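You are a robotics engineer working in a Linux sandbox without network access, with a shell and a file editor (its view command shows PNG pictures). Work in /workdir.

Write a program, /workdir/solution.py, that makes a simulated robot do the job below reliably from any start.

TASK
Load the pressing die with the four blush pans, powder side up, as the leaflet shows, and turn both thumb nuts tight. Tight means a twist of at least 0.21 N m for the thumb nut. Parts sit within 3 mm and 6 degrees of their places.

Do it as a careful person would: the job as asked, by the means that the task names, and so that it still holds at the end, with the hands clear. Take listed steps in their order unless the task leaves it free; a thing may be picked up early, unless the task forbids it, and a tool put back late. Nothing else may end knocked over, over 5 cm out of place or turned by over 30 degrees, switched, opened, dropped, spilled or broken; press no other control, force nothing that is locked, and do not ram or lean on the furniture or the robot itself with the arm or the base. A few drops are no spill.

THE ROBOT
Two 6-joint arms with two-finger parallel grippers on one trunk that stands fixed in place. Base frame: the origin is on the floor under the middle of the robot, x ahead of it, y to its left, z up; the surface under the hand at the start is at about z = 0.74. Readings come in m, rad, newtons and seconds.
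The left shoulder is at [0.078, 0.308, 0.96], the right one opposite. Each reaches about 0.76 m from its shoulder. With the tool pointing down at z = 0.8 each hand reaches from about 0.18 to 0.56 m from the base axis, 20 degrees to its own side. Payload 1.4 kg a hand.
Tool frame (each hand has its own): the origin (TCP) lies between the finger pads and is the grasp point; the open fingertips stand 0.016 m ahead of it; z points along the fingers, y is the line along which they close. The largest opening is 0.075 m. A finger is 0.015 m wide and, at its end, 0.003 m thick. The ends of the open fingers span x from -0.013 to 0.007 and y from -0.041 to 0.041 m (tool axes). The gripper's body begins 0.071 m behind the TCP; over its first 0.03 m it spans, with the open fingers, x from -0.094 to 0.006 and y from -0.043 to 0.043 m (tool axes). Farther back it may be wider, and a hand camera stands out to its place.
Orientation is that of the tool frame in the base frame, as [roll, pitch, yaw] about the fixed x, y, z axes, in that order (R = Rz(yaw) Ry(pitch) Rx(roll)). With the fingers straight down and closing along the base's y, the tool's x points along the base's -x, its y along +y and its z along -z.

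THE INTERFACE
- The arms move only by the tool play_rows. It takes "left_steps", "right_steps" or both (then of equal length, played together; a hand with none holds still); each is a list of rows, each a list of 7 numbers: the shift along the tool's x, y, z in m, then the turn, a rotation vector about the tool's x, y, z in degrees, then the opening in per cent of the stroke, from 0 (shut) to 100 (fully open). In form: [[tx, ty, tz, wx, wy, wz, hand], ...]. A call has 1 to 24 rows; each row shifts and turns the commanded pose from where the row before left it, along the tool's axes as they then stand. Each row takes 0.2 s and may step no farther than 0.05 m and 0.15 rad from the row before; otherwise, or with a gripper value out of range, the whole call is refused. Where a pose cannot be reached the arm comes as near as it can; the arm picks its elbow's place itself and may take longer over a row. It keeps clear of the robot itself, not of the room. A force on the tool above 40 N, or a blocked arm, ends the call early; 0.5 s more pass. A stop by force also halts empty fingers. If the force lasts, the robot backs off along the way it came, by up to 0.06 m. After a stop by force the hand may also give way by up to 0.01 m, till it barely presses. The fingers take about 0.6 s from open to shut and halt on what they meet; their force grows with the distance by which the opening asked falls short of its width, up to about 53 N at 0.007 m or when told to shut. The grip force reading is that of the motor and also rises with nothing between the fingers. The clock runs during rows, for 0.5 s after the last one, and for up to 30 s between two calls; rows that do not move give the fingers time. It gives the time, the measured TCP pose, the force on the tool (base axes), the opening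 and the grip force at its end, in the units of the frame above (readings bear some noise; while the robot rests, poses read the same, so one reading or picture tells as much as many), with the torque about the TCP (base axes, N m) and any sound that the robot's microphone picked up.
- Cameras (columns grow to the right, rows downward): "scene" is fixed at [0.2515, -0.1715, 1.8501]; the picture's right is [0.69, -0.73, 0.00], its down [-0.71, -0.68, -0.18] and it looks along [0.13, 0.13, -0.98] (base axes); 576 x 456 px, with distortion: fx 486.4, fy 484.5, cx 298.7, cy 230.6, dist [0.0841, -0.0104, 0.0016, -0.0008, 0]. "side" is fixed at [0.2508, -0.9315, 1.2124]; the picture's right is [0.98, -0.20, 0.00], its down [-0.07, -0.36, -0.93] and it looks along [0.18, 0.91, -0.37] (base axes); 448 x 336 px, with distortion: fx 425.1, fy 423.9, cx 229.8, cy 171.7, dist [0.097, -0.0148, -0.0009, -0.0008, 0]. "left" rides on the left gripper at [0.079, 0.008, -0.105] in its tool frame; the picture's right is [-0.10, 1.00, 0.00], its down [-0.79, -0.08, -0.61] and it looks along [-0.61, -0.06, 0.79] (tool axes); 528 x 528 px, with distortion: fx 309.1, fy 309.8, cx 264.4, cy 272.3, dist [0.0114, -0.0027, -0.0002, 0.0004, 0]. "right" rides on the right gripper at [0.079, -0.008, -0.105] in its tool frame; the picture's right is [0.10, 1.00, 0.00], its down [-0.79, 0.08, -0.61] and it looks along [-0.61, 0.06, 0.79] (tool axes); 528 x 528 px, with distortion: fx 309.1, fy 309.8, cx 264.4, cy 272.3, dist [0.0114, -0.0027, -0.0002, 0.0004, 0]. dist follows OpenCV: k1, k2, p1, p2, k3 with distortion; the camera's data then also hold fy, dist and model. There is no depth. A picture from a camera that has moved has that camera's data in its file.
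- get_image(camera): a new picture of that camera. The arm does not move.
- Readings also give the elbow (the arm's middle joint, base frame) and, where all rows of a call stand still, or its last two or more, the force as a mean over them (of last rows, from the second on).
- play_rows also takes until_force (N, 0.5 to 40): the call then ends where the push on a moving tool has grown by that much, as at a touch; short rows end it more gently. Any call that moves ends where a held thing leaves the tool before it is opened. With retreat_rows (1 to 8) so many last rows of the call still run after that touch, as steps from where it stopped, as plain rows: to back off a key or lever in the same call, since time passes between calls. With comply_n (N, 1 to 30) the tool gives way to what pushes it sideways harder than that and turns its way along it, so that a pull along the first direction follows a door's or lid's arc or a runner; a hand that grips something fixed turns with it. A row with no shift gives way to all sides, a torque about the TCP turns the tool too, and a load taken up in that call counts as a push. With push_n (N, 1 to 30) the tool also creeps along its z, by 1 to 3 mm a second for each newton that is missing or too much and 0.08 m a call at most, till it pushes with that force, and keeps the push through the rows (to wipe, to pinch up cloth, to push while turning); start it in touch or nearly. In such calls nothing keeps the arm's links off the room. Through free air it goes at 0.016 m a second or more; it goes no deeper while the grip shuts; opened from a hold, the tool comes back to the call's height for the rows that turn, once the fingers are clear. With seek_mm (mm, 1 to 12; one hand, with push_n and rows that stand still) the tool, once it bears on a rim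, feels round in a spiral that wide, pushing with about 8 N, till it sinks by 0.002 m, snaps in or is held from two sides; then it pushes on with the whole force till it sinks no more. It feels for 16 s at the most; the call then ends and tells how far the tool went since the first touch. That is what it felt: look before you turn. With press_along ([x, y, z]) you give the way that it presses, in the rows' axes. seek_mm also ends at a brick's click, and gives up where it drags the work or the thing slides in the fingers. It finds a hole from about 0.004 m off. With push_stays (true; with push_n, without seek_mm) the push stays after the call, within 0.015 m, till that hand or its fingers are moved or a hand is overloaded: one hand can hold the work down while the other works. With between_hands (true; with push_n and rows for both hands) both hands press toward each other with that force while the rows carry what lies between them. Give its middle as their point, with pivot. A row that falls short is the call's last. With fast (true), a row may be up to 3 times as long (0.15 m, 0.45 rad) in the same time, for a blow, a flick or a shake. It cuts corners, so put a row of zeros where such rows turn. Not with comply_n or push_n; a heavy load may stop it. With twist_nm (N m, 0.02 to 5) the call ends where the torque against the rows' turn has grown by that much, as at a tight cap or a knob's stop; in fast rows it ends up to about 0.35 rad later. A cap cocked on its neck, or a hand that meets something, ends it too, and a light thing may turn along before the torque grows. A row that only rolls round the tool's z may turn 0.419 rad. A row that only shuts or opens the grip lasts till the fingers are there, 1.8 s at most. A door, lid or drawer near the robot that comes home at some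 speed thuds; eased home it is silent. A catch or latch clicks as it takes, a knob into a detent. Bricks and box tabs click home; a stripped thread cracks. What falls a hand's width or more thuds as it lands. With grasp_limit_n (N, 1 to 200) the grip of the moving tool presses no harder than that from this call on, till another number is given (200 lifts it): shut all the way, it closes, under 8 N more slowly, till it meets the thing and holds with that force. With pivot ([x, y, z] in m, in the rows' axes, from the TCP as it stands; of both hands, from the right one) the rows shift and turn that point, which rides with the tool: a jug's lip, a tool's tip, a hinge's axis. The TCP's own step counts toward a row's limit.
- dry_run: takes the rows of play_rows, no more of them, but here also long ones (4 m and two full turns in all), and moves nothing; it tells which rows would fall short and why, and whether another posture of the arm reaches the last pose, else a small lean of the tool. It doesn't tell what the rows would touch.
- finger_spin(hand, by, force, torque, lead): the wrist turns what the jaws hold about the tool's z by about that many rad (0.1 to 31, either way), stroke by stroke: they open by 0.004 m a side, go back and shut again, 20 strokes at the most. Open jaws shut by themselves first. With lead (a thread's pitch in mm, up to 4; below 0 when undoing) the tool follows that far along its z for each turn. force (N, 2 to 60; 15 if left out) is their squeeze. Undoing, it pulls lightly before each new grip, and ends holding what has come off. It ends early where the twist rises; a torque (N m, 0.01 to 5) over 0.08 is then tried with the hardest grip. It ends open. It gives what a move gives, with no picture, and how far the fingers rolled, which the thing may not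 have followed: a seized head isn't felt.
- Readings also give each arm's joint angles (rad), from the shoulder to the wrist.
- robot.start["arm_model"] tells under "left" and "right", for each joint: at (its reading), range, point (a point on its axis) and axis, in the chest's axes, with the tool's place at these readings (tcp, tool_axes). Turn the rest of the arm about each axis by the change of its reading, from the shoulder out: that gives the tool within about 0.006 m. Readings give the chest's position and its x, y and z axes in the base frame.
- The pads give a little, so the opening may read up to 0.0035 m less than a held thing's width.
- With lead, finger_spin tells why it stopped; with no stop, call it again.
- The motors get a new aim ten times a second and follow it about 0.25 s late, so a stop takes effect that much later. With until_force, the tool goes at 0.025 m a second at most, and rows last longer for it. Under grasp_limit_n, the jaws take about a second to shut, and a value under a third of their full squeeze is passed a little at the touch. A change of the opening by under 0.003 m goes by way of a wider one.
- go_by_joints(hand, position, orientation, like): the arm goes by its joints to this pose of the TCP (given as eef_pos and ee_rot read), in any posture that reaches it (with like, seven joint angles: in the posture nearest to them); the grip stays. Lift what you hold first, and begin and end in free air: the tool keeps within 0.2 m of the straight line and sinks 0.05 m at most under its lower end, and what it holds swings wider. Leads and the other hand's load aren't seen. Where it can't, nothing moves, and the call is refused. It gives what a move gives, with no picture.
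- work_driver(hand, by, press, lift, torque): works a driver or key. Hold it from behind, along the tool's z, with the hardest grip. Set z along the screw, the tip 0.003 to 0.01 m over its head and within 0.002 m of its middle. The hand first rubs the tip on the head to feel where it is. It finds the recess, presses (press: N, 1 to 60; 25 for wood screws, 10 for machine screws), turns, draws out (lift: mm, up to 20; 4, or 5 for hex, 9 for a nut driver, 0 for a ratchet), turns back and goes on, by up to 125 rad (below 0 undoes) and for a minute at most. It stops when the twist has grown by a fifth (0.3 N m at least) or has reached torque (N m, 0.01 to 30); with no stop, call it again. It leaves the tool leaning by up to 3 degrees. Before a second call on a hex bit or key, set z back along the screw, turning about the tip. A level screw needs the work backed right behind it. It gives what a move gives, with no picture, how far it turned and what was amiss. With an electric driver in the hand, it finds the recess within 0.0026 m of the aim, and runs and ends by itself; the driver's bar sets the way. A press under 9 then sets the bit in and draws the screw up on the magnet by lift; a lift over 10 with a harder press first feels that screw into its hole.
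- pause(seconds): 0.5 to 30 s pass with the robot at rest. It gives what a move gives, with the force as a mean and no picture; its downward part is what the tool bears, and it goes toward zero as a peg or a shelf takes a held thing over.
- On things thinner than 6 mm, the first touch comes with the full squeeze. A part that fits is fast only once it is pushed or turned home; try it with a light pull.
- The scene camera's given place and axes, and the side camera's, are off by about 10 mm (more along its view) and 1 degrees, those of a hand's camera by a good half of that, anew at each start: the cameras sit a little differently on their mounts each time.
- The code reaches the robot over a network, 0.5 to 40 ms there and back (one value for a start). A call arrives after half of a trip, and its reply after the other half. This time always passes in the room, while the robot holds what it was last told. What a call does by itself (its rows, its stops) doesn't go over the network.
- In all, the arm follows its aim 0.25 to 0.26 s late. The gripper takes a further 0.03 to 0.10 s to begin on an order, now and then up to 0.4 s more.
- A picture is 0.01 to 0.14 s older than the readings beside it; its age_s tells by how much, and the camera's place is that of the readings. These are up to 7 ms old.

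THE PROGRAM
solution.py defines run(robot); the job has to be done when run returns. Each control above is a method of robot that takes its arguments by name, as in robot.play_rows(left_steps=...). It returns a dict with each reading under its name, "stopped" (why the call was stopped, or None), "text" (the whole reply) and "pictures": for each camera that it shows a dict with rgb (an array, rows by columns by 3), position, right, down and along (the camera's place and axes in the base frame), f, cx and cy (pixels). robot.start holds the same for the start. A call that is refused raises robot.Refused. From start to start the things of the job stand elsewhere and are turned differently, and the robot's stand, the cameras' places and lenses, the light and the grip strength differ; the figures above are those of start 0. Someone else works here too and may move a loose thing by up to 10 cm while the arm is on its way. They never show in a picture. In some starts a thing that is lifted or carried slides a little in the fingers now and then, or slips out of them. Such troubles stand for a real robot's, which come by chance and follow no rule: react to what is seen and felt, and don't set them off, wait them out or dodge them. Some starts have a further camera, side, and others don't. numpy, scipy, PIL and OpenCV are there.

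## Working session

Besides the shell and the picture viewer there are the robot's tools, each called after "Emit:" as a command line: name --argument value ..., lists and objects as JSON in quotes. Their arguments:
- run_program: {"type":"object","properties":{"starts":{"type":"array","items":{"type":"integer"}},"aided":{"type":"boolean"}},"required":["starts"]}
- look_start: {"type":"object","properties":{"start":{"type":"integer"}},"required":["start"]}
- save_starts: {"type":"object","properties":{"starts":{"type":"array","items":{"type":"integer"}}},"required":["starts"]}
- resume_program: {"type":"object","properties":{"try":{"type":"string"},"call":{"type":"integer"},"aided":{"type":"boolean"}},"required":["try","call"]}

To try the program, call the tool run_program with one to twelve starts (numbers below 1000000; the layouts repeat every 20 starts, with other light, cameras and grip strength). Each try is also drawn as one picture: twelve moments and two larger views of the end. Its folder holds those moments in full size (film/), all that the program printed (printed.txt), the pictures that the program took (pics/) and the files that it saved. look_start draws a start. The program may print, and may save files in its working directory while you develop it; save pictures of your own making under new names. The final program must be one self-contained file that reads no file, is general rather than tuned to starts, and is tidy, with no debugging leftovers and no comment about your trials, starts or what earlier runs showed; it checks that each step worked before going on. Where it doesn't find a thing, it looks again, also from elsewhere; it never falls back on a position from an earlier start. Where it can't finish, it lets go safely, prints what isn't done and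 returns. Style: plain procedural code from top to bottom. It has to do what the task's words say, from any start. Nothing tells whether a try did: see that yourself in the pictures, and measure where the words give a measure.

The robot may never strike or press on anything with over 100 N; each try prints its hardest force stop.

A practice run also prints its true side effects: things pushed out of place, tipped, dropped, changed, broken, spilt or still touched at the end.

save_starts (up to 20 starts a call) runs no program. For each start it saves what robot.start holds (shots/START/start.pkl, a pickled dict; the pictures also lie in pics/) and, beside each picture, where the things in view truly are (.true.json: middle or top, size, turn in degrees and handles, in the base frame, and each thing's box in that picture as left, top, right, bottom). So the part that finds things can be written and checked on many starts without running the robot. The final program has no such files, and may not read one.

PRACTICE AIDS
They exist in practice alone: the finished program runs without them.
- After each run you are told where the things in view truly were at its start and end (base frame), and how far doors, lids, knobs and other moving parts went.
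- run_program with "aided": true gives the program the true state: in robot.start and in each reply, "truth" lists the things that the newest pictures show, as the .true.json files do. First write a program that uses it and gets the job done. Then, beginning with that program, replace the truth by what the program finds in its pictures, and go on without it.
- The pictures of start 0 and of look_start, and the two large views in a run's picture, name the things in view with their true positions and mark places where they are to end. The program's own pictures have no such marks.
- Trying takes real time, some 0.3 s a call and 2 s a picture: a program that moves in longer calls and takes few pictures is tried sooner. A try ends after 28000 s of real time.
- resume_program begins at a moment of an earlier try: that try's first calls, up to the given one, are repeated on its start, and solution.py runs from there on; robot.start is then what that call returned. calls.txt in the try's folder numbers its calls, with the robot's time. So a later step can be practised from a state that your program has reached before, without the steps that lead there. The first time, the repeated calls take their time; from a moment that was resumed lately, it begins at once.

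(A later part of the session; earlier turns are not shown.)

```bash
cd /workdir && cat src/30_belief.py src/40_edges.py
```

```text
# ---------------------------------------------------------------- where things are
# One Kalman filter holds the errors of both arms, the mounts of the cameras and the pose of every part.
# A body is a dict; its pose "T" is given in its parent (a hand, the die), or in the base frame.

EYE = {"left": ([0.0793, 0.008, -0.1048], [-0.4962, -0.5479, 1.6013]), "right": ([0.0793, -0.008, -0.1048], [-0.5331, -0.4841, 1.4153])}
LINK_MASSES = np.array([1.2, 0.85, 0.46, 0.36, 0.7])
# An arm's errors: joint offsets, joint give per N m, shift and turn of its root, and a slow drift of the tool.
ARM_ERRORS = np.array([0] * 6 + [0, 0.6, 1.2, 4.5, 15, 15] + [0, 0, 0, 0, -17, 0] + [0] * 6) / 1000
ARM_SPREAD = np.array([15, 15, 15, 65, 20, 45] + [0.01, 0.5, 0.8, 3, 8, 8] + [20, 5, 5, 7, 8, 7] + [0.8] * 3 + [2.5] * 3) / 1000


def twisted(t):
    return pose(t[:3], turn(t[3:]))


def twist_of(T):
    return np.concatenate([T[:3, 3], turn_vector(T[:3, :3])])


def adjoint(T):
    A = np.zeros((6, 6))
    A[:3, :3] = A[3:, 3:] = T[:3, :3]
    A[:3, 3:] = np.cross(T[:3, 3], T[:3, :3].T).T
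    return A


def gravity_torques(hand, q):
    T, points, axes = forward(hand, q)
    middles = np.vstack([(points[1:4] + points[2:5]) / 2, points[4], apply(T, [-0.04, 0, -0.1])])
    carried = (np.arange(1, 6) >= np.arange(6)[:, None]) * LINK_MASSES
    lever = carried @ middles - carried.sum(1)[:, None] * points
    return 9.81 * (lever[:, 0] * axes[:, 1] - lever[:, 1] * axes[:, 0])


def root_error(arm):
    root = pose(arm_root(arm["hand"]))
    return root @ twisted(arm["errors"][12:18]) @ inverse(root)


def true_links(arm, q):
    """True tool pose, joint points and joint axes at these joint readings."""
    e, B = arm["errors"], root_error(arm)
    T, points, axes = forward(arm["hand"], q + e[:6] + e[6:12] * gravity_torques(arm["hand"], q))
    return B @ T @ twisted(e[18:]), apply(B, points), axes @ B[:3, :3].T


def readings_for(arm, T):
    """Joint readings that truly put the tool at T, and how far within the arm's range they lie (m; below zero, out of it)."""
    hand, e = arm["hand"], arm["errors"]
    q, spare = joints_for(hand, inverse(root_error(arm)) @ T @ inverse(twisted(e[18:])))
    q = q - e[:6]
    q = q - e[6:12] * gravity_torques(hand, q)
    read_spare = (UPPER_ARM + FOREARM) * (1 - np.cos(max(q[2] - ELBOW_ZERO, 0) / 2))
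    return q, min(spare - 0.003, read_spare - 0.006, 0.2 * (np.minimum(q - JOINT_LOW, JOINT_HIGH - q).min() - 0.04))


def place(body):
    return body["T"] if body["parent"] is None else place(body["parent"]) @ body["T"]


def add_body(world, kind, T, spread, parent=None):
    n = len(world["P"])
    body = {"kind": kind, "T": T, "parent": parent, "slot": slice(n, n + len(spread)), "known": False}
    world["P"] = block_diag(world["P"], np.diag(np.square(spread)))
    world["bodies"].append(body)
    return body


def new_world(robot):
    start = robot.start
    world = {"robot": robot, "P": np.zeros((0, 0)), "bodies": [], "cameras": {}, "grey": {}, "random": np.random.default_rng(0),
             "failed grasps": [], "working": None}
    for hand in HANDS:
        arm = world[hand] = add_body(world, "arm", None, ARM_SPREAD)
        arm.update(hand=hand, errors=ARM_ERRORS.copy(), q=joints_for(hand, read_pose(start, hand))[0], aim=read_pose(start, hand),
                   opening=100.0, load=None)
        world["cameras"][hand] = add_body(world, "camera", pose(EYE[hand][0], turn(EYE[hand][1])), [0.005, 0.005, 0.009] + [0.025] * 3, arm)
    world["cameras"]["scene"] = add_body(world, "camera", stated_pose(start["pictures"]["scene"]), [0.012, 0.012, 0.025] + [0.018] * 3)
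    take_readings(world, start)
    for hand in HANDS:
        G = (adjoint(inverse(world[hand]["T"])) @ sensitivity(world, world[hand]))[:3]
        absorb(world, G, np.zeros((3, 3)), np.eye(3) / 0.007 ** 2, np.zeros(3))
    kinds = ["board", "die", *PLATES, "tray"] + [kind for kind, count in SMALL_PARTS.items() for _ in range(count)]
    world["things"] = [add_body(world, kind, pose(), [1.0] * 6) for kind in kinds]
    world.update({thing["kind"]: thing for thing in world["things"] if thing["kind"] not in SMALL_PARTS})
    return world


def read_pose(reply, hand):
    return pose(reply[hand + "_eef_pos"], Rotation.from_euler("xyz", reply[hand + "_ee_rot"]).as_matrix())


def take_readings(world, reply):
    """Follow the arms; the farther one has moved, the less is known of its drift."""
    world["reply"], P = reply, world["P"]
    for hand in HANDS:
        arm = world[hand]
        q = joints_for(hand, read_pose(reply, hand))[0]
        kept = np.exp(-np.linalg.norm(q - arm["q"]) / 0.8)
        drift = slice(arm["slot"].stop - 6, arm["slot"].stop)
        P[drift] *= kept
        P[:, drift] *= kept
        P[drift, drift] += (1 - kept ** 2) * np.diag(ARM_SPREAD[18:] ** 2)
        arm["errors"][18:] *= kept
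        arm.update(q=q, read=read_pose(reply, hand), gap=reply[hand + "_finger_gap"], T=true_links(arm, q)[0],
                   force=np.array(reply.get(hand + "_mean force", reply[hand + "_wrist_force"])))


def sensitivity(world, body):
    """How the body moves in the base frame with each number of the filter."""
    J = np.zeros((6, len(world["P"]))) if body["parent"] is None else sensitivity(world, body["parent"])
    if body["kind"] == "arm":
        T, points, axes = true_links(body, body["q"])
        joints = np.vstack([np.cross(points, axes).T, axes.T])
        J[:, body["slot"]] = np.hstack([joints, joints * gravity_torques(body["hand"], body["q"]),
                                        adjoint(pose(arm_root(body["hand"]))), adjoint(T)])
    else:
        J[:, body["slot"]] = adjoint(place(body))
    return J


def relative_sensitivity(world, bodies, viewer):
    J = sensitivity(world, viewer)
    return np.vstack([adjoint(inverse(place(body))) @ (sensitivity(world, body) - J) for body in bodies])


def nudge(world, change):
    for body in world["bodies"]:
        if body["kind"] == "arm":
            body["errors"] = body["errors"] + change[body["slot"]]
            body["T"] = true_links(body, body["q"])[0]
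        else:
            body["T"] = body["T"] @ twisted(change[body["slot"]])


def absorb(world, G, floor, H, pull):
    """Kalman update with a measurement of G x that has the information H and a systematic error of covariance floor."""
    PG = world["P"] @ G.T
    gain = PG @ np.linalg.inv(np.eye(len(G)) + H @ (G @ PG + floor))
    nudge(world, gain @ pull)
    P = world["P"] - gain @ H @ PG.T
    world["P"] = (P + P.T) / 2


def set_body(world, body, T, spread, parent=None, seen_from=None):
    """Start a body afresh at T; when a camera has seen it there, it shares that camera's error."""
    body.update(T=T if parent is None else inverse(place(parent)) @ T, parent=parent, known=True)
    rows = np.zeros((6, len(world["P"])))
    if seen_from is not None:
        rows = adjoint(inverse(T)) @ (sensitivity(world, seen_from) - (0 if parent is None else sensitivity(world, parent)))
    replace_rows(world, body, rows)
    loosen(world, body, spread)


def replace_rows(world, body, rows):
    F = np.eye(len(world["P"]))
    F[body["slot"]] = rows
    world["P"] = F @ world["P"] @ F.T


def attach(world, body, parent):
    """From now on the body moves with this parent (None: with nothing)."""
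    T, J = place(body), sensitivity(world, body)
    body.update(T=T if parent is None else inverse(place(parent)) @ T, parent=parent)
    replace_rows(world, body, adjoint(inverse(T)) @ (J - (0 if parent is None else sensitivity(world, parent))))


def loosen(world, body, spread):
    """The body may have moved by about so much, along and about its own axes."""
    last = slice(body["slot"].stop - 6, body["slot"].stop)
    world["P"][last, last] += np.diag(np.square(spread))


def pin(world, body, T, spread, to=None):
    """Take in that the body lies at T, within so much along and about its own axes."""
    G = relative_sensitivity(world, [body], to or world["board"])
    H = np.diag(1 / np.square(spread))
    absorb(world, G, np.zeros((6, 6)), H, H @ twist_of(inverse(place(body)) @ T))


def lying_about(world, without=()):
    """The known things that no hand holds."""
    return [thing for thing in world["things"] if thing["known"] and not any(thing is other for other in without)
            and not any(thing is world[hand]["load"] for hand in HANDS)]


def ground_height(world, xy, without=()):
    """Height of what lies level beneath these points, the posts aside."""
    z = np.full(xy.shape[:-1], TABLE)
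    for thing in lying_about(world, without):
        T = place(thing)
        if thing["kind"] not in SMALL_PARTS and thing["kind"] != "tray":
            local = (xy - T[:2, 3]) @ T[:2, :2]
            if np.all(np.abs(local) < HALF[thing["kind"]][:2], axis=-1).any():
                for solid in SHAPES[thing["kind"]][:2]:
                    z = np.where(outside_flat(solid, local, False) < 0, np.maximum(z, T[2, 3] + solid["z"][1]), z)
    return z


def at_rest(world, thing, T):
    """The pose lowered or raised till the thing rests on what is beneath it."""
    points = apply(T, SURFACE[thing["kind"]])
    return shifted(T, UP * np.max(ground_height(world, points[:, :2], [thing]) - points[:, 2]))


# ---------------------------------------------------------------- fitting the parts' edges to a picture

def arm_blocks(arm, q, gap):
    """An arm as convex blocks in the base frame: fingers, housing, then links."""
    T, points, _ = true_links(arm, q)
    blocks = [apply(T, block) for block in finger_blocks(gap) + housing_blocks(gap)]
    for a, b in zip(points[1:4], points[2:5]):
        along = unit(b - a)
        across = unit(np.cross(points[3] - points[0], UP))
        frame = pose(a, np.column_stack([across, np.cross(along, across), along]))
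        blocks.append(apply(frame, corners((-0.045, 0.045), (-0.042, 0.042), (-0.035, np.linalg.norm(b - a) + 0.035))))
    return blocks


def new_shot(world, name, picture):
    shot = {"name": name, "camera": world["cameras"][name], "rgb": np.asarray(picture["rgb"], np.float32), "lens": lens_of(picture)}
    mask_robot(world, shot)
    return shot


def mask_robot(world, shot):
    """Note for each pixel how near the robot itself is, where it shows."""
    to_camera = inverse(place(shot["camera"]))
    depth = np.full(shot["rgb"].shape[:2], 9.0, np.float32)
    patches = []
    for hand in HANDS:
        blocks = arm_blocks(world[hand], world[hand]["q"], world[hand]["gap"])
        for block in blocks[:-5] if hand == shot["name"] else blocks:
            points = skin(apply(to_camera, block), 0.02)
            points = points[points[:, 2] > 0.01]
            if len(points) > 2:
                patches.append((points[:, 2].min(), cv2.convexHull(np.round(project(shot["lens"], points)).astype(np.int32))))
    for near, hull in sorted(patches, key=lambda patch: -patch[0]):
        cv2.fillConvexPoly(depth, hull, float(near))
    shot.update(robot=cv2.erode(depth, np.ones((7, 7))), maps={})


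def in_sight(world, shot, points, without=()):
    """Which points of the base frame the picture shows."""
    C = place(shot["camera"])
    local = apply(inverse(C), points)
    pixels = project(shot["lens"], local).astype(int)
    seen = (local[:, 2] > 0.03) & (pixels > 3).all(1) & (pixels < np.array(shot["robot"].shape[::-1]) - 4).all(1)
    seen[seen] = shot["robot"][pixels[seen, 1], pixels[seen, 0]] > local[seen, 2] + 0.01
    starts = points + 0.003 * (C[:3, 3] - points) / np.linalg.norm(local, axis=1)[:, None]
    for other in world["things"]:
        if other["known"] and not any(other is body for body in without) and seen.any():
            back = inverse(place(other))
            for solid in SHAPES[other["kind"]]:
                if solid["z"][1] - solid["z"][0] > 0.001:
                    grow = -0.001 if other["kind"] == "board" else 0.0005
                    seen[seen] = ~hidden_by(solid, apply(back, starts[seen]), apply(back, C[:3, 3]), grow)
    return seen


def own_edges(shot, kind, T):
    rows, seen = edges_of(SHAPES[kind], apply(inverse(T), place(shot["camera"])[:3, 3]))
    return rows[seen]


def visible_edges(world, shot, body, T):
    if body["kind"] == "arm":
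        return finger_edges(body["gap"])
    rows = own_edges(shot, body["kind"], T)
    return rows[in_sight(world, shot, apply(T, rows[:, :3]), [body])]


def edge_pixels(lens, M, rows):
    """Pixel, direction, normal and length in the picture of each edge sample."""
    pixels = project(lens, apply(M, rows[:, :3]))
    along = 10 * (project(lens, apply(M, rows[:, :3] + 0.1 * rows[:, 3:6])) - pixels)
    length = np.linalg.norm(along, axis=1) + 1e-9
    along /= length[:, None]
    return pixels, along, along[:, ::-1] * [1, -1], length


def pixel_rates(lens, M, points):
    """How the pixels of a body's points move with its twist."""
    local = apply(M, points)
    D = np.stack([project(lens, local + 1e-5 * axis) - project(lens, local) for axis in M[:3, :3].T], -1) / 1e-5
    return np.concatenate([D, np.cross(points[:, None], D)], -1)


def edges_across(rgb, pixels, along, normal, reach):
    """Offsets and strengths of the colour steps on each sample's normal."""
    steps = np.arange(-reach - 1.5, reach + 1.51, 0.5)
    line = pixels[:, None] + steps[None, :, None] * normal[:, None]
    colours = sum(sample(rgb, line + k * along[:, None]) for k in (-1.2, 0, 1.2)) / 3
    slope = np.linalg.norm(colours[:, 4:] - colours[:, :-4] + colours[:, 3:-1] - colours[:, 1:-3], axis=2) / 2
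    before, here, after = slope[:, :-2], slope[:, 1:-1], slope[:, 2:]
    peak = (here > before) & (here >= after) & (here > 6) & (here > 0.25 * here.max(1, keepdims=True))
    return steps[3:-3] + peak * 0.25 * (before - after) / np.minimum(before - 2 * here + after, -1e-6), peak * here


def fit_edges(shot, items, prior, reaches):
    """Fit bodies, given as (edge rows, pose), to the picture.

    Gives their twists, the information and the pull for the filter, and the share of each outline that was found."""
    to_camera, twists = inverse(place(shot["camera"])), np.zeros((len(items), 6))
    for reach in reaches:
        found = []
        for (rows, T), twist in zip(items, twists):
            M = to_camera @ T @ twisted(twist)
            pixels, along, normal, length = edge_pixels(shot["lens"], M, rows)
            offsets, strengths = edges_across(shot["rgb"], pixels, along, normal, reach)
            rates = np.einsum("mi,mij->mj", normal, pixel_rates(shot["lens"], M, rows[:, :3]))
            found.append((rates, offsets + (rates @ twist)[:, None], strengths, rows[:, 6] * np.minimum(length / 2, 2)))
        for slack in np.geomspace(reach / 2, max(reach / 6, 0.6), 5):
            blocks, pulls, shares = [], [], []
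            for (rates, offsets, strengths, weights), twist in zip(found, twists):
                misses = offsets - (rates @ twist)[:, None]
                best = np.arange(len(rates)), np.argmax(np.sqrt(strengths) / (1 + (misses / slack / 2) ** 2), 1)
                clear = strengths[best] ** 2 / (strengths[best] ** 2 + 15 ** 2)
                w = weights * clear / (1 + (misses[best] / slack) ** 2) ** 2
                blocks.append(rates.T @ (rates * w[:, None]))
                pulls.append(rates.T @ (w * offsets[best]))
                shares.append(np.average((np.abs(misses[best]) < 0.9) & (clear > 0), weights=weights))
            H, pull = block_diag(*blocks), np.concatenate(pulls)
            twists = (prior @ np.linalg.solve(np.eye(len(H)) + H @ prior, pull)).reshape(-1, 6)
    return twists, H, pull, np.array(shares)


def error_floor(shot, body):
    """The error that one picture of a body has, however many edges it shows."""
    to_eye = apply(inverse(place(body)), place(shot["camera"])[:3, 3])
    size = 0.03 if body["kind"] == "arm" else min(HALF[body["kind"]].max(), 0.08)
    across = (0.5 if body["kind"] == "board" else 0.15) * np.linalg.norm(to_eye) / shot["lens"][0]
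    depth = max(across / size, 0.02 * (body["kind"] in SMALL_PARTS)) * to_eye
    return block_diag(across ** 2 * np.eye(3) + np.outer(depth, depth), (across / size) ** 2 * np.eye(3))


def misfit(world, shot, thing, T, spread):
    """By how many pixels a thing's outline lies off the pose T, and the share of it that was found."""
    rows = visible_edges(world, shot, thing, T)
    if len(rows) < 14:
        return 0.0, 0.0
    twists, _, _, shares = fit_edges(shot, [(rows, T)], np.diag(np.square(spread)), (5, 3, 2.5))
    M = inverse(place(shot["camera"])) @ T
    view = unit(inverse(M)[:3, 3])
    twists[0, :3] -= np.clip(twists[0, :3] @ view, -0.004, 0.004) * view
    pixels, _, normal, _ = edge_pixels(shot["lens"], M, rows)
    moved = np.sum(normal * (project(shot["lens"], apply(M @ twisted(twists[0]), rows[:, :3])) - pixels), 1)
    return np.percentile(np.abs(moved), 90), shares[0]


def measure(world, shot, bodies, reaches=(4, 2.5), enough=0.5, overall=0.0):
    """Update the filter from those bodies whose outline is found to a large enough share, if that of all together is too."""
    items = [(visible_edges(world, shot, body, place(body)), place(body)) for body in bodies]
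    for body in bodies:  #dbg
        body["match"] = None  #dbg
    keep = [k for k, (rows, _) in enumerate(items) if len(rows) >= 14]
    while keep:
        G = relative_sensitivity(world, [bodies[k] for k in keep], shot["camera"])
        floor = block_diag(*[error_floor(shot, bodies[k]) for k in keep])
        _, H, pull, shares = fit_edges(shot, [items[k] for k in keep], G @ world["P"] @ G.T + floor, reaches)
        for k, share in zip(keep, shares):  #dbg
            bodies[k]["match"] = share  #dbg
        if np.average(shares, weights=[len(items[k][0]) for k in keep]) < overall:
            break
        if shares.min() >= enough:
            absorb(world, G, floor, H, pull)
            return True
        keep = [k for k, share in zip(keep, shares) if share >= enough]
    return False
```

```bash
cd /workdir && cat src/45_search.py src/50_motion.py
```

```text
# ---------------------------------------------------------------- searching a picture

# Ranges of warmth (red over blue), pinkness and brightness, as logarithms against the grey of the board.
COLOURS = {
    "board": ((-0.2, 0.19), (-0.14, 0.14), (-0.6, 0.45)),
    "arm": ((-9, 9), (-9, 9), (-9, -0.65)),
    "tray": ((-9, 0.3), (-9, 0.3), (-9, -0.5)),
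    "nest plate": ((-0.15, 0.2), (-0.12, 0.12), (0.2, 9)),
    "guide plate": ((-9, -0.35), (-9, 9), (-9, 9)),
    "pressure bar": ((0.5, 9), (0.6, 9), (-9, 9)),
    "blush pan": ((0.12, 0.75), (0.14, 0.58), (-0.7, 9)),
    "brass punch": ((0.6, 9), (-9, 0.13), (-1.2, 9)),
    "thrust collar": ((0.06, 0.27), (-0.12, 0.06), (-0.45, 9)),
    "thumb nut": ((-0.25, 0.45), (-0.2, 0.2), (-9, -0.42)),
}
TURNS, MARGIN = 8, 48


def colour_map(world, shot, rgb, kind):
    """How much each pixel looks like a kind of part, from 0 to 1."""
    r, g, b = cv2.split(np.log((rgb + 6) / world["grey"].get(shot["name"], np.float32([137, 135, 130]))))
    fit = 1.0
    for value, (low, high), soft in zip((r - b, r - g + 0.56 * (b - g), g), COLOURS[kind], (0.08, 0.08, 0.2)):
        fit = fit * np.clip(0.5 + np.minimum(value - low, high - value) / soft, 0, 1)
    if kind == "brass punch":
        fit = np.maximum(fit, (g > 0.38) & (g - b > 0.12) & (r - g < 0.5 * (g - b)))
    return fit


def edge_maps(rgb):
    """For each direction, where the picture has an edge across it."""
    gx, gy = cv2.Sobel(rgb, -1, 1, 0) / 4, cv2.Sobel(rgb, -1, 0, 1) / 4
    xx, xy, yy = [np.einsum("ijk,ijk->ij", a, b) for a, b in ((gx, gx), (gx, gy), (gy, gy))]
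    power = xx + yy + 1e-3
    clear = power / (cv2.dilate(power, np.ones((3, 3))) + 16 ** 2)
    maps = []
    for a in np.arange(TURNS) * np.pi / TURNS:
        c, s = float(np.cos(a)), float(np.sin(a))
        m = clear * np.square(np.square((c * c * xx + 2 * c * s * xy + s * s * yy) / power))
        maps.append(2 * (cv2.GaussianBlur(m, (0, 0), 0.8) - cv2.blur(m, (13, 13))))
    return maps


def evidence(world, shot, shrink):
    """Edge and colour maps of the shrunk picture, with an empty margin."""
    if shrink not in shot["maps"]:
        height, width = np.array(shot["robot"].shape) // shrink
        rgb = cv2.resize(shot["rgb"][:height * shrink, :width * shrink], (width, height), interpolation=cv2.INTER_AREA)
        colours = [cv2.GaussianBlur(colour_map(world, shot, rgb, kind), (0, 0), 0.7) - 0.5 for kind in COLOURS]
        free = shot["robot"][shrink // 2::shrink, shrink // 2::shrink][:height, :width] > 8
        shot["maps"][shrink] = np.pad(np.float32(edge_maps(rgb) + colours) * free, ((0, 0), (MARGIN, MARGIN), (MARGIN, MARGIN)))
    return shot["maps"][shrink]


def pattern(shot, kind, T, edges):
    """What a body should look like, in its own axes: point, tangent, weight and colour (-1 for an edge)."""
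    view = unit(apply(inverse(T), place(shot["camera"])[:3, 3]))
    weights = edges[:, 6] * np.linalg.norm(np.cross(edges[:, 3:6], view), axis=1)
    rows = [np.column_stack([edges[:, :6], weights / max(weights.sum(), 1e-9), -np.ones(len(edges))])]
    if kind in SMALL_PARTS:
        points = SURFACE[kind][SURFACE[kind][:, 2] > (0.004 if kind == "blush pan" else -1)]
        middle, first = np.array([0, 0, 0.005 if kind == "blush pan" else 0]), unit(np.cross(view, [0.01, 0, 1]))
        ways = np.array([np.cos(a) * first + np.sin(a) * np.cross(view, first) for a in np.arange(20) * np.pi / 10])
        rim = points[np.argmax(points @ ways.T, 0)] - middle
        inside, around = middle + np.vstack([0.55 * rim, 0.8 * rim]), middle + rim + 0.004 * ways
    elif kind == "arm":
        inward = np.sign(-edges[::2, :1] * edges[::2, 1:2]) * [0, 0.002, 0]
        inside, around = edges[::2, :3] + inward, edges[::2, :3] - inward
    elif kind in COLOURS:
        solid = SHAPES[kind][0]
        rim = slab(solid["half"], solid["z"], rims=(0, 1), gap=solid["half"].sum() / 12)["rim"]
        out = np.cross(rim[:, 3:6], UP) / np.linalg.norm(rim[:, 3:6], axis=1)[:, None] * solid["half"].min()
        inside, around = rim[:, :3] - 0.16 * out, rim[:, :3] + 0.16 * out + 0.006 * out / solid["half"].min() - [0, 0, 0.006]
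    else:
        return rows[0]
    shown = np.clip(4 * view[2], 0, 1) if kind == "blush pan" else 1.0
    for points, sign in ((inside, shown), (around, -shown)):
        rows.append(np.hstack([points, np.tile([0, 0, 0, sign / len(points), list(COLOURS).index(kind)], (len(points), 1))]))
    return np.vstack(rows)


def slide(world, shot, rows, M, shrink, reach):
    """Best score of a pattern within so many pixels of where the pose M (in the camera's axes) puts it, and its pixels there."""
    maps, reach = evidence(world, shot, shrink), min(int(round(reach / shrink)), MARGIN // 2)
    pixels, _, normal, _ = edge_pixels(shot["lens"], M, rows)
    layer = np.where(rows[:, 7] < 0, np.round(np.arctan2(normal[:, 1], normal[:, 0]) * TURNS / np.pi) % TURNS, TURNS + rows[:, 7]).astype(int)
    corner = np.round((pixels + 0.5) / shrink - 0.5).astype(int) + MARGIN - reach
    windows = np.lib.stride_tricks.sliding_window_view(maps, (2 * reach + 1,) * 2, (1, 2))
    ok = (corner >= 0).all(1) & (corner < windows.shape[2:0:-1]).all(1) & (apply(M, rows[:, :3])[:, 2] > 0.03)
    scores = np.tensordot(np.float32(rows[ok, 6]), windows[layer[ok], corner[ok, 1], corner[ok, 0]], 1)
    row, column = np.unravel_index(np.argmax(scores), scores.shape)
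    return float(scores[row, column]), shrink * np.array([column - reach, row - reach])


def likeness(world, shot, kind, T, reach=0.0):
    """Score of a part at this pose, or within so many metres of it in the picture."""
    M = inverse(place(shot["camera"])) @ T
    return slide(world, shot, pattern(shot, kind, T, own_edges(shot, kind, T)), M, 1, reach * shot["lens"][0] / np.linalg.norm(M[:3, 3]))[0]


def twist_for_shift(shot, rows, M, shift, prior):
    """The likeliest twist that moves a pattern by these pixels."""
    pixels = project(shot["lens"], apply(M, rows[:, :3]))
    near = np.argsort(np.linalg.norm(pixels - shot["lens"][2:4], axis=1))[:max(len(rows) // 2, 10)]
    rates = pixel_rates(shot["lens"], M, rows[near, :3]).reshape(-1, 6)
    return prior @ np.linalg.solve(np.eye(6) + rates.T @ rates @ prior / len(near), rates.T @ np.tile(shift, len(near)) / len(near))


def lock_on(world, shot, bodies, tries=150):
    """Move a rigid group of bodies onto its image, from as far off as the filter allows."""
    C, T = place(shot["camera"]), place(bodies[0])
    patterns, edges = [], []
    for body in bodies:
        D = inverse(T) @ place(body)
        own = finger_edges(body["gap"]) if body["kind"] == "arm" else own_edges(shot, body["kind"], place(body))[::1 + (len(bodies) > 1)]
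        for rows, pile in ((pattern(shot, body["kind"], place(body), own), patterns), (own, edges)):
            pile.append(np.hstack([apply(D, rows[:, :3]), rows[:, 3:6] @ D[:3, :3].T, rows[:, 6:]]))
    rows, edges = np.vstack(patterns), np.vstack(edges)
    G = relative_sensitivity(world, bodies[:1], shot["camera"])
    prior = G @ world["P"] @ G.T + 1e-10 * np.eye(6)
    rates = pixel_rates(shot["lens"], inverse(C) @ T, rows[:, :3])
    spread = np.median(np.sqrt(np.einsum("mij,jk,mik->m", rates, prior, rates)))
    poses, scale = [T], 1.0
    information = np.linalg.inv(prior + np.diag([0.002] * 3 + [0.004] * 3) ** 2)

    def oddness(guess):
        twist = twist_of(inverse(T) @ guess)
        return twist @ information @ twist

    while True:
        shrink, tried = int(np.clip(round(spread * scale / 7), 1, 6)), []
        for k, twist in enumerate(world["random"].multivariate_normal(np.zeros(6), prior * scale ** 2, tries)):
            guess = poses[k % len(poses)] @ twisted(twist * (k >= len(poses)))
            score, shift = slide(world, shot, rows, inverse(C) @ guess, shrink, 3 * spread * scale)
            guess = guess @ twisted(twist_for_shift(shot, rows, inverse(C) @ guess, shift, prior))
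            tried.append((score - 0.004 * oddness(guess), guess))
        poses = [guess for _, guess in sorted(tried, key=lambda entry: -entry[0])[:6]]
        scale *= 0.5
        if spread * scale < 3.5 and scale < 0.5:
            break
    fits = []
    for guess in poses:
        moving = world["things"] if bodies[0]["kind"] == "board" else bodies
        shown = edges if bodies[0]["kind"] == "arm" else edges[in_sight(world, shot, apply(guess, edges[:, :3]), moving)]
        if len(shown) >= 14:
            twists, _, _, shares = fit_edges(shot, [(shown, guess)], prior / 4, (6, 4, 2.5))
            guess = guess @ twisted(twists[0])
            fits.append((slide(world, shot, rows, inverse(C) @ guess, 1, 0)[0] - 0.002 * oddness(guess), shares[0], guess))
    _, share, best = max(fits, key=lambda fit: fit[0], default=(0, 0, T))
    for _ in range(3 if share > 0.45 else 0):
        G = relative_sensitivity(world, bodies[:1], shot["camera"])
        miss = twist_of(inverse(place(bodies[0])) @ place(shot["camera"]) @ inverse(C) @ best)
        nudge(world, world["P"] @ G.T @ np.linalg.solve(G @ world["P"] @ G.T + 1e-8 * np.eye(6), miss))
    return share > 0.45


def find_again(world, shot, bodies, **options):
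    """Lock on to bodies and measure them; if that fails, everything stays as it was."""
    before = [(body, body["T"], body.get("errors")) for body in world["bodies"]]
    if lock_on(world, shot, bodies) and measure(world, shot, bodies, **options):
        return True
    for body, T, errors in before:
        body.update(T=T, errors=errors)
    return False


def learn_grey(world, shot):
    """Take the board's colour as this camera's grey."""
    points = apply(place(world["board"]), corners(np.linspace(-0.13, 0.13, 14), np.linspace(-0.29, 0.29, 30), [0.001]))
    points = points[in_sight(world, shot, points)]
    if len(points) > 40:
        pixels = project(shot["lens"], apply(inverse(place(shot["camera"])), points))
        world["grey"][shot["name"]] = np.median(sample(shot["rgb"], pixels), 0) + 6
        shot["maps"] = {}


def on_sight_line(shot, point, z):
    eye = place(shot["camera"])[:3, 3]
    return eye + (point - eye) * (z - eye[2]) / min(point[2] - eye[2], -1e-3)


def spots(world, shot, kind, count):
    """The places where the picture, seen from above, has a patch like this kind of part; for a plate also its direction."""
    step, half = 0.002, HALF[kind]
    xs, ys = np.arange(0.15, 0.9, step), np.arange(-0.66, 0.66, step)
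    points = np.stack(np.broadcast_arrays(xs[:, None], ys, TABLE + 0.008 + 1.5 * half[2] + 0.01 * (kind in PLATES)), -1)
    local = apply(inverse(place(shot["camera"])), points)
    pixels = project(shot["lens"], local)
    seen = (local[..., 2] > 0.03) & (sample(np.pad(shot["robot"][1:-1, 1:-1], 1), pixels) > 8)
    rgb = sample(cv2.GaussianBlur(shot["rgb"], (0, 0), 0.6), pixels)
    colour = np.float32(np.where(seen, colour_map(world, shot, rgb, kind), 0.4 * (kind == "tray")))
    span = np.arange(-int(1.6 * half.max() / step) - 2, int(1.6 * half.max() / step) + 3) * step
    xy = np.stack(np.meshgrid(span, span, indexing="ij"), -1)
    yaws, scores = [0.0] if kind in SMALL_PARTS else np.arange(0, np.pi, 10 * DEG), []
    for yaw in yaws:
        off = outside_flat(SHAPES[kind][0], xy @ turn(UP * yaw)[:2, :2], kind != "thumb nut")
        inside, around = np.float32(off < -0.001), np.float32((off > 0.001) & (off < 0.009))
        scores.append(cv2.filter2D(colour, -1, inside / inside.sum() - around / around.sum()))
    if kind in SMALL_PARTS:
        ring = np.exp(-(off / 0.0015) ** 2)
        layer = np.round(np.arctan2(xy[..., 0], xy[..., 1]) * TURNS / np.pi) % TURNS
        parts = [cv2.filter2D(m * seen, -1, np.float32(ring * (layer == k) / ring[layer == k].sum())) for k, m in enumerate(edge_maps(rgb))]
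        scores[0] = scores[0] + np.sort(parts, 0)[:5].mean(0)
    score, found = np.max(scores, 0), []
    for _ in range(count):
        i, j = np.unravel_index(np.argmax(score), score.shape)
        if score[i, j] < 0.22:
            break
        found.append((points[i, j], yaws[np.argmax([s[i, j] for s in scores])]))
        cv2.circle(score, (int(j), int(i)), int(1.6 * half[0] / step), 0, -1)
    return found


def resting_poses(world, shot, thing, point, yaw):
    """The ways a thing seen at this point can lie, each with a bonus for how usual it is."""
    kind, half = thing["kind"], HALF[thing["kind"]]
    if kind not in SMALL_PARTS:
        ground = at_rest(world, thing, pose(point, turn(UP * yaw)))[2, 3]
        return [(pose(on_sight_line(shot, point, ground + lift), turn(UP * (yaw + a * DEG))), 15 * lift)
                for lift in ((0, 0.008) if kind in PLATES else (0,)) for a in np.arange(-7.5, 8, 1.5)]
    ring = np.array([[np.cos(a), np.sin(a)] for a in np.arange(12) * np.pi / 6])
    heights = np.round(ground_height(world, point[:2] + np.vstack([0.01 * ring, 0.03 * ring]), [thing]), 3)
    levels = np.unique(heights)
    ways = [(0, 0, level, 0.12) for level in levels] + [(180, 0, level, 0.0) for level in levels if kind != "thrust collar"]
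    ways += [(90, a, level, 0.0) for level in levels for a in range(0, 180 if kind == "thrust collar" else 360, 20)]
    ways += [(tilt, a, level, 0.0) for level in levels[:-1] for tilt in (18, 32, 48, 62) for a in range(0, 360, 30)
             if heights[12 + a // 30] <= level < heights[12 + (a // 30 + 6) % 12]]
    poses = []
    for tilt, toward, level, bonus in ways:
        R = turn(UP * toward * DEG) @ turn([0, tilt * DEG, 0])
        poses.append((pose(on_sight_line(shot, point, level - (SURFACE[kind] @ R[2]).min()), R), bonus))
    return poses


def recognise(world, shot, thing, point, yaw=0.0, reach=0.012):
    """Score and pose of the resting thing that best explains the picture around a point."""
    kind, C = thing["kind"], place(shot["camera"])
    per_metre = shot["lens"][0] / np.linalg.norm(point - C[:3, 3])
    shrink, tried = int(np.clip(round(0.0011 * per_metre), 1, 3)), []
    for T, bonus in resting_poses(world, shot, thing, point, yaw):
        rows = pattern(shot, kind, T, own_edges(shot, kind, T))
        score, shift = slide(world, shot, rows, inverse(C) @ T, shrink, reach * per_metre)
        way = C[:3, :3] @ sight_lines(shot["lens"], project(shot["lens"], apply(inverse(C), T[:3, 3])) + shift)[0]
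        tried.append((score + bonus, pose(on_sight_line(shot, C[:3, 3] + way, T[2, 3]), T[:3, :3]), bonus))
    best = (0.0, None)
    for _, T, bonus in sorted(tried, key=lambda entry: -entry[0])[:8]:
        for _ in range(2):
            edges = visible_edges(world, shot, thing, T)
            if len(edges) >= 14:
                T = T @ twisted(fit_edges(shot, [(edges, T)], resting_spread(kind, T), (1.5 + shrink,))[0][0])
        score = bonus + likeness(world, shot, kind, T)
        if kind == "tray":
            score /= max(len(edges) / len(own_edges(shot, kind, T)), 0.4)
        if kind in SMALL_PARTS:
            sunk = [at_rest(world, thing, shifted(T, d))[2, 3] - T[2, 3] for d in corners((-0.003, 0.003), (-0.003, 0.003), [0])]
            score -= 30 * np.clip(max(min(sunk), -max(sunk)) - 0.002, 0, 0.008)
        if score > best[0]:
            best = (score, T)
    return best


def resting_spread(kind, T):
    """Covariance of a resting thing's twist: it keeps its height, and its tilt unless it leans on something."""
    level = abs(T[2, 2]) > 0.99
    tilt = 0.003 if level else 0.02 if abs(T[2, 2]) < 0.1 else 0.15
    spread = np.array([0.004, 0.004, 0.004 if kind in PLATES else 0.0005 if level else 0.001, tilt, tilt, 0.03 if level else 0.15])
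    R = block_diag(T[:3, :3], T[:3, :3])
    return R.T @ np.diag(spread ** 2) @ R


def adopt(world, shot, thing, T, score):
    """Enter a recognised thing in the filter."""
    set_body(world, thing, T, np.zeros(6), seen_from=world["board"])
    thing.update(score=score, sharpness=shot["lens"][0] / np.linalg.norm(T[:3, 3] - place(shot["camera"])[:3, 3]))
    world["P"][thing["slot"], thing["slot"]] += resting_spread(thing["kind"], T)
    measure(world, shot, [thing], (2.5,), 0.3)


def free_spot(world, point, thing):
    """Whether no other known part accounts for this point."""
    return all(outside(SHAPES[other["kind"]][0], apply(inverse(place(other)), point)) > 0.004
               for other in world["things"] if other["known"] and other is not thing and other["kind"] in SMALL_PARTS)


def score_needed(world, kind, T):
    """The plates' holes and the label look somewhat like small parts, so a find there has to be a plain one."""
    on_label = outside_flat(SHAPES["board"][1], apply(inverse(place(world["board"])), T[:3, 3])[:2]) < 0.003
    return 1.35 if kind in SMALL_PARTS and (on_label or ground_height(world, T[None, :2, 3])[0] > BOARD_TOP + 0.003) else 0.95


def find_missing(world, shot, kinds):
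    """Look through a whole picture for the things of these kinds that are missing, or were seen only faintly."""
    for kind in kinds:
        open_ones = [thing for thing in world["things"] if thing["kind"] == kind and not (thing["known"] and thing["score"] > 1.2)]
        if open_ones:
            open_ones.sort(key=lambda thing: -thing["score"] if thing["known"] else 0)
            places = spots(world, shot, kind, 2 * SMALL_PARTS.get(kind, 0) + 4)
            found = [recognise(world, shot, open_ones[-1], point, yaw) for point, yaw in places if free_spot(world, point, open_ones[-1])]
            for score, T in sorted(found, key=lambda entry: -entry[0]):
                if open_ones and score > 0.95 and score > score_needed(world, kind, T) and free_spot(world, T[:3, 3], open_ones[-1]):
                    thing = open_ones.pop()
                    if not thing["known"] or score > thing["score"]:
                        print("found", kind, round(score, 2), (T[:3, 3] * 1000).round(), T[:3, 2].round(2))  #dbg
                        adopt(world, shot, thing, T, score)


def find_board(world, shot):
    """Find the board anywhere in front of the robot, with the die on its middle."""
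    board, die = world["board"], world["die"]
    set_body(world, board, pose([0.5, 0.0, BOARD_TOP]), [0.06, 0.12, 1e-4, 1e-4, 1e-4, 0.08])
    set_body(world, die, place(board) @ pose([-0.005, 0, 0]), [0.002, 0.002, 1e-4, 1e-4, 1e-4, 0.015], seen_from=board)
    found = find_again(world, shot, [board, die], enough=0.4)
    board["known"] = die["known"] = found
    if found:
        learn_grey(world, shot)
    return found


# ---------------------------------------------------------------- moving the arms

@functools.lru_cache(maxsize=None)
def gripper_points(gap):
    blocks = finger_blocks(gap)
    return np.vstack([skin(block, 0.004 if k % 5 < 2 else 0.012) for k, block in enumerate(blocks)]
                     + [skin(block, 0.01) for block in housing_blocks(gap)])


def room(world, points, without=(), floor=True):
    """Least distance of points from the things about, the leaflet behind the board, the robot's stand and (if floor) table and board."""
    behind = apply(inverse(place(world["board"])), points) - [0.163, 0, 0]
    least = min(np.maximum(0.35 * behind[:, 2] - behind[:, 0], np.abs(behind[:, 1]) - 0.215).min() if world["board"]["known"] else 1.0,
                np.maximum(points[:, 0] - 0.14, points[:, 2] - 0.9).min(), points[:, 2].min() - TABLE if floor else 1.0, 0.04)
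    points = points[points[:, 2] < 0.93]
    for thing in lying_about(world, without):
        if floor or thing["kind"] != "board":
            local = apply(inverse(place(thing)), points)
            local = local[(np.abs(local[:, :2]) < HALF[thing["kind"]][:2] + max(least, 0)).all(1)]
            if len(local):
                least = min(least, *(outside(solid, local).min() for solid in SHAPES[thing["kind"]]))
    return least


def between_arms(world, hand, points):
    """Least distance of points from the other arm."""
    other = world[HANDS[hand == "left"]]
    cloud = np.vstack([skin(block, 0.025) for block in arm_blocks(other, other["q"], other["gap"])])
    if other["load"] is not None:
        cloud = np.vstack([cloud, apply(place(other["load"]), SURFACE[other["load"]["kind"]])])
    return cKDTree(cloud).query(points, distance_upper_bound=0.1)[0].min()


def play(world, hand, path, hold=0, **options):
    """Lead an arm's aim through joint readings; gives why it was stopped, or None."""
    arm = world[hand]
    poses = [arm["aim"]]
    for T in [forward(hand, q)[0] for q in path]:
        distance, angle = apart(poses[-1], T)
        count = int(max(distance / 0.048, angle / 0.145)) + 1
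        poses += [blend(poses[-1], T, (k + 1) / count) for k in range(count)]
    poses += poses[-1:] * hold
    for first in range(0, len(poses) - 1, 24):
        part = poses[first:first + 25]
        steps = [twist_of(inverse(A) @ B) for A, B in zip(part, part[1:])]
        rows = [[*map(float, step[:3]), *map(float, step[3:] / DEG), arm["opening"]] for step in steps]
        try:
            reply = world["robot"].play_rows(**{hand + "_steps": rows}, **options)
        except world["robot"].Refused as refusal:
            print("A move was refused:", refusal)
            return "refused"
        take_readings(world, reply)
        arm["aim"] = part[-1]
        if reply["stopped"]:
            print("stopped", reply["stopped"][:100])  #dbg
            if "left the tool" in reply["stopped"] and arm["load"] is not None:
                lose(world, hand)
            arm["aim"] = arm["read"]
            return reply["stopped"]
    return None


def aimed_joints(arm):
    return joints_for(arm["hand"], arm["aim"])[0]


def glide(world, hand, T, step=0.008, hold=0, **options):
    """Move the tool in a straight line to the true pose T."""
    arm = world[hand]
    A = true_links(arm, aimed_joints(arm))[0]
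    distance, angle = apart(A, T)
    count = int(max(distance, angle / 6, abs(readings_for(arm, T)[0][2] - aimed_joints(arm)[2]) / 6) / step) + 1
    return play(world, hand, [readings_for(arm, blend(A, T, (k + 1) / count))[0] for k in range(count)], hold, **options)


def allow_for_lag(arm, share=0.5):
    """In free air, what the tool lacks to its aim is sag and friction; the next moves make up for a share of it."""
    arm["aim"] = blend(arm["aim"], arm["read"], share)


def float_to(world, hand, T, step=0.008):
    """Glide to a pose in free air and come to rest there."""
    glide(world, hand, T, step, hold=1)
    allow_for_lag(world[hand])


def settle(world, hand, T, within=0.0008, tries=3):
    for _ in range(tries):
        if apart(world[hand]["T"], T)[0] < within or apart(world[hand]["aim"], world[hand]["read"])[0] > 0.005:
            break
        allow_for_lag(world[hand], 0.7)
        glide(world, hand, T, 0.001)


def swing_path(hand, stops, pace):
    """Joint readings along the stops, starting and ending gently."""
    stops = np.array(stops)
    dense = np.vstack([stops[:1]] + [np.linspace(a, b, 13)[1:] for a, b in zip(stops, stops[1:])])
    poses = [forward(hand, q)[0] for q in dense]
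    length = np.cumsum([0] + [max(np.array(apart(A, B)) / [1, 3]) + 1e-9 for A, B in zip(poses, poses[1:])])
    count = int(length[-1] / pace) + 3
    speed = np.minimum(np.minimum(np.arange(count), np.arange(count)[::-1]) + 0.7, 2.7)
    return np.column_stack([np.interp(length[-1] * np.cumsum(speed) / speed.sum(), length, joint) for joint in dense.T])


def raised(arm, T, z):
    """Joint readings for a pose lifted to this height, drawn toward the shoulder as far as the reach needs."""
    inward = unit((arm_root(arm["hand"]) - T[:3, 3]) * [1, 1, 0])
    for back in np.arange(0, 0.2, 0.005):
        q, spare = readings_for(arm, shifted(T, UP * max(z - T[2, 3], 0) + back * inward))
        if spare > 0:
            return q
    return np.clip(readings_for(arm, shifted(T, UP * max(z - T[2, 3], 0)))[0], JOINT_LOW + [0.05, 0.05, 0.55, 0.05, 0.05, 0.05], JOINT_HIGH - 0.05)


def travel(world, hand, T):
    """Take the tool to the true pose T by the lowest way that is clear; False if there is none, or the arm was stopped."""
    arm = world[hand]
    load, start, goal = arm["load"], aimed_joints(arm), raised(arm, T, 0)
    points = gripper_points(round(max(arm["gap"], arm["opening"] * STROKE / 100), 3))[::2]
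    if load is not None:
        points = np.vstack([points, apply(load["T"], SURFACE[load["kind"]][::2])])
    ends = [true_links(arm, q)[0] for q in (arm["q"], goal)]
    at_ends = [room(world, apply(E, points)) for E in ends]
    for z in (0, 0.8, 0.82, 0.85, 0.88, 0.91, 0.95, 1.0):
        stops = [start, raised(arm, ends[0], z), raised(arm, ends[1], z), goal]
        poses = [true_links(arm, q)[0] for q in swing_path(hand, stops, 0.012)]
        needed = [min(0.016, *(min(free - 0.002, 0.004) + 0.2 * np.hypot(*(E - P)[:2, 3]) for free, E in zip(at_ends, ends))) for P in poses]
        if all(room(world, apply(P, points)) > need for P, need in zip(poses, needed)):
            path = swing_path(hand, stops, 0.04 if load is None else 0.025)
            swept = [skin(block, 0.04) for q in path[::2] for block in arm_blocks(arm, q, arm["gap"])[-7:]]
            if between_arms(world, hand, np.vstack(swept + [apply(P, points[::20]) for P in poses])) > 0.02:
                stopped = play(world, hand, path, hold=2)
                allow_for_lag(arm)
                return not stopped
    print("no way", hand, T[:3, 3], at_ends)  #dbg
    return False


def set_opening(world, hand, gap):
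    world[hand]["opening"] = float(np.clip(100 * gap / STROKE, 0, 100))


def open_to(world, hand, gap, **options):
    set_opening(world, hand, gap)
    play(world, hand, [], hold=4, **options)


def park(world, hand):
    """Swing an arm out to its side, clear of the other one and of the scene camera's view."""
    T = pose([0.2, 0.54 * SIDE[hand], 1.0], tool_axes(50 * DEG * SIDE[hand], 0))
    return apart(world[hand]["T"], T)[0] < 0.04 or travel(world, hand, T)
```

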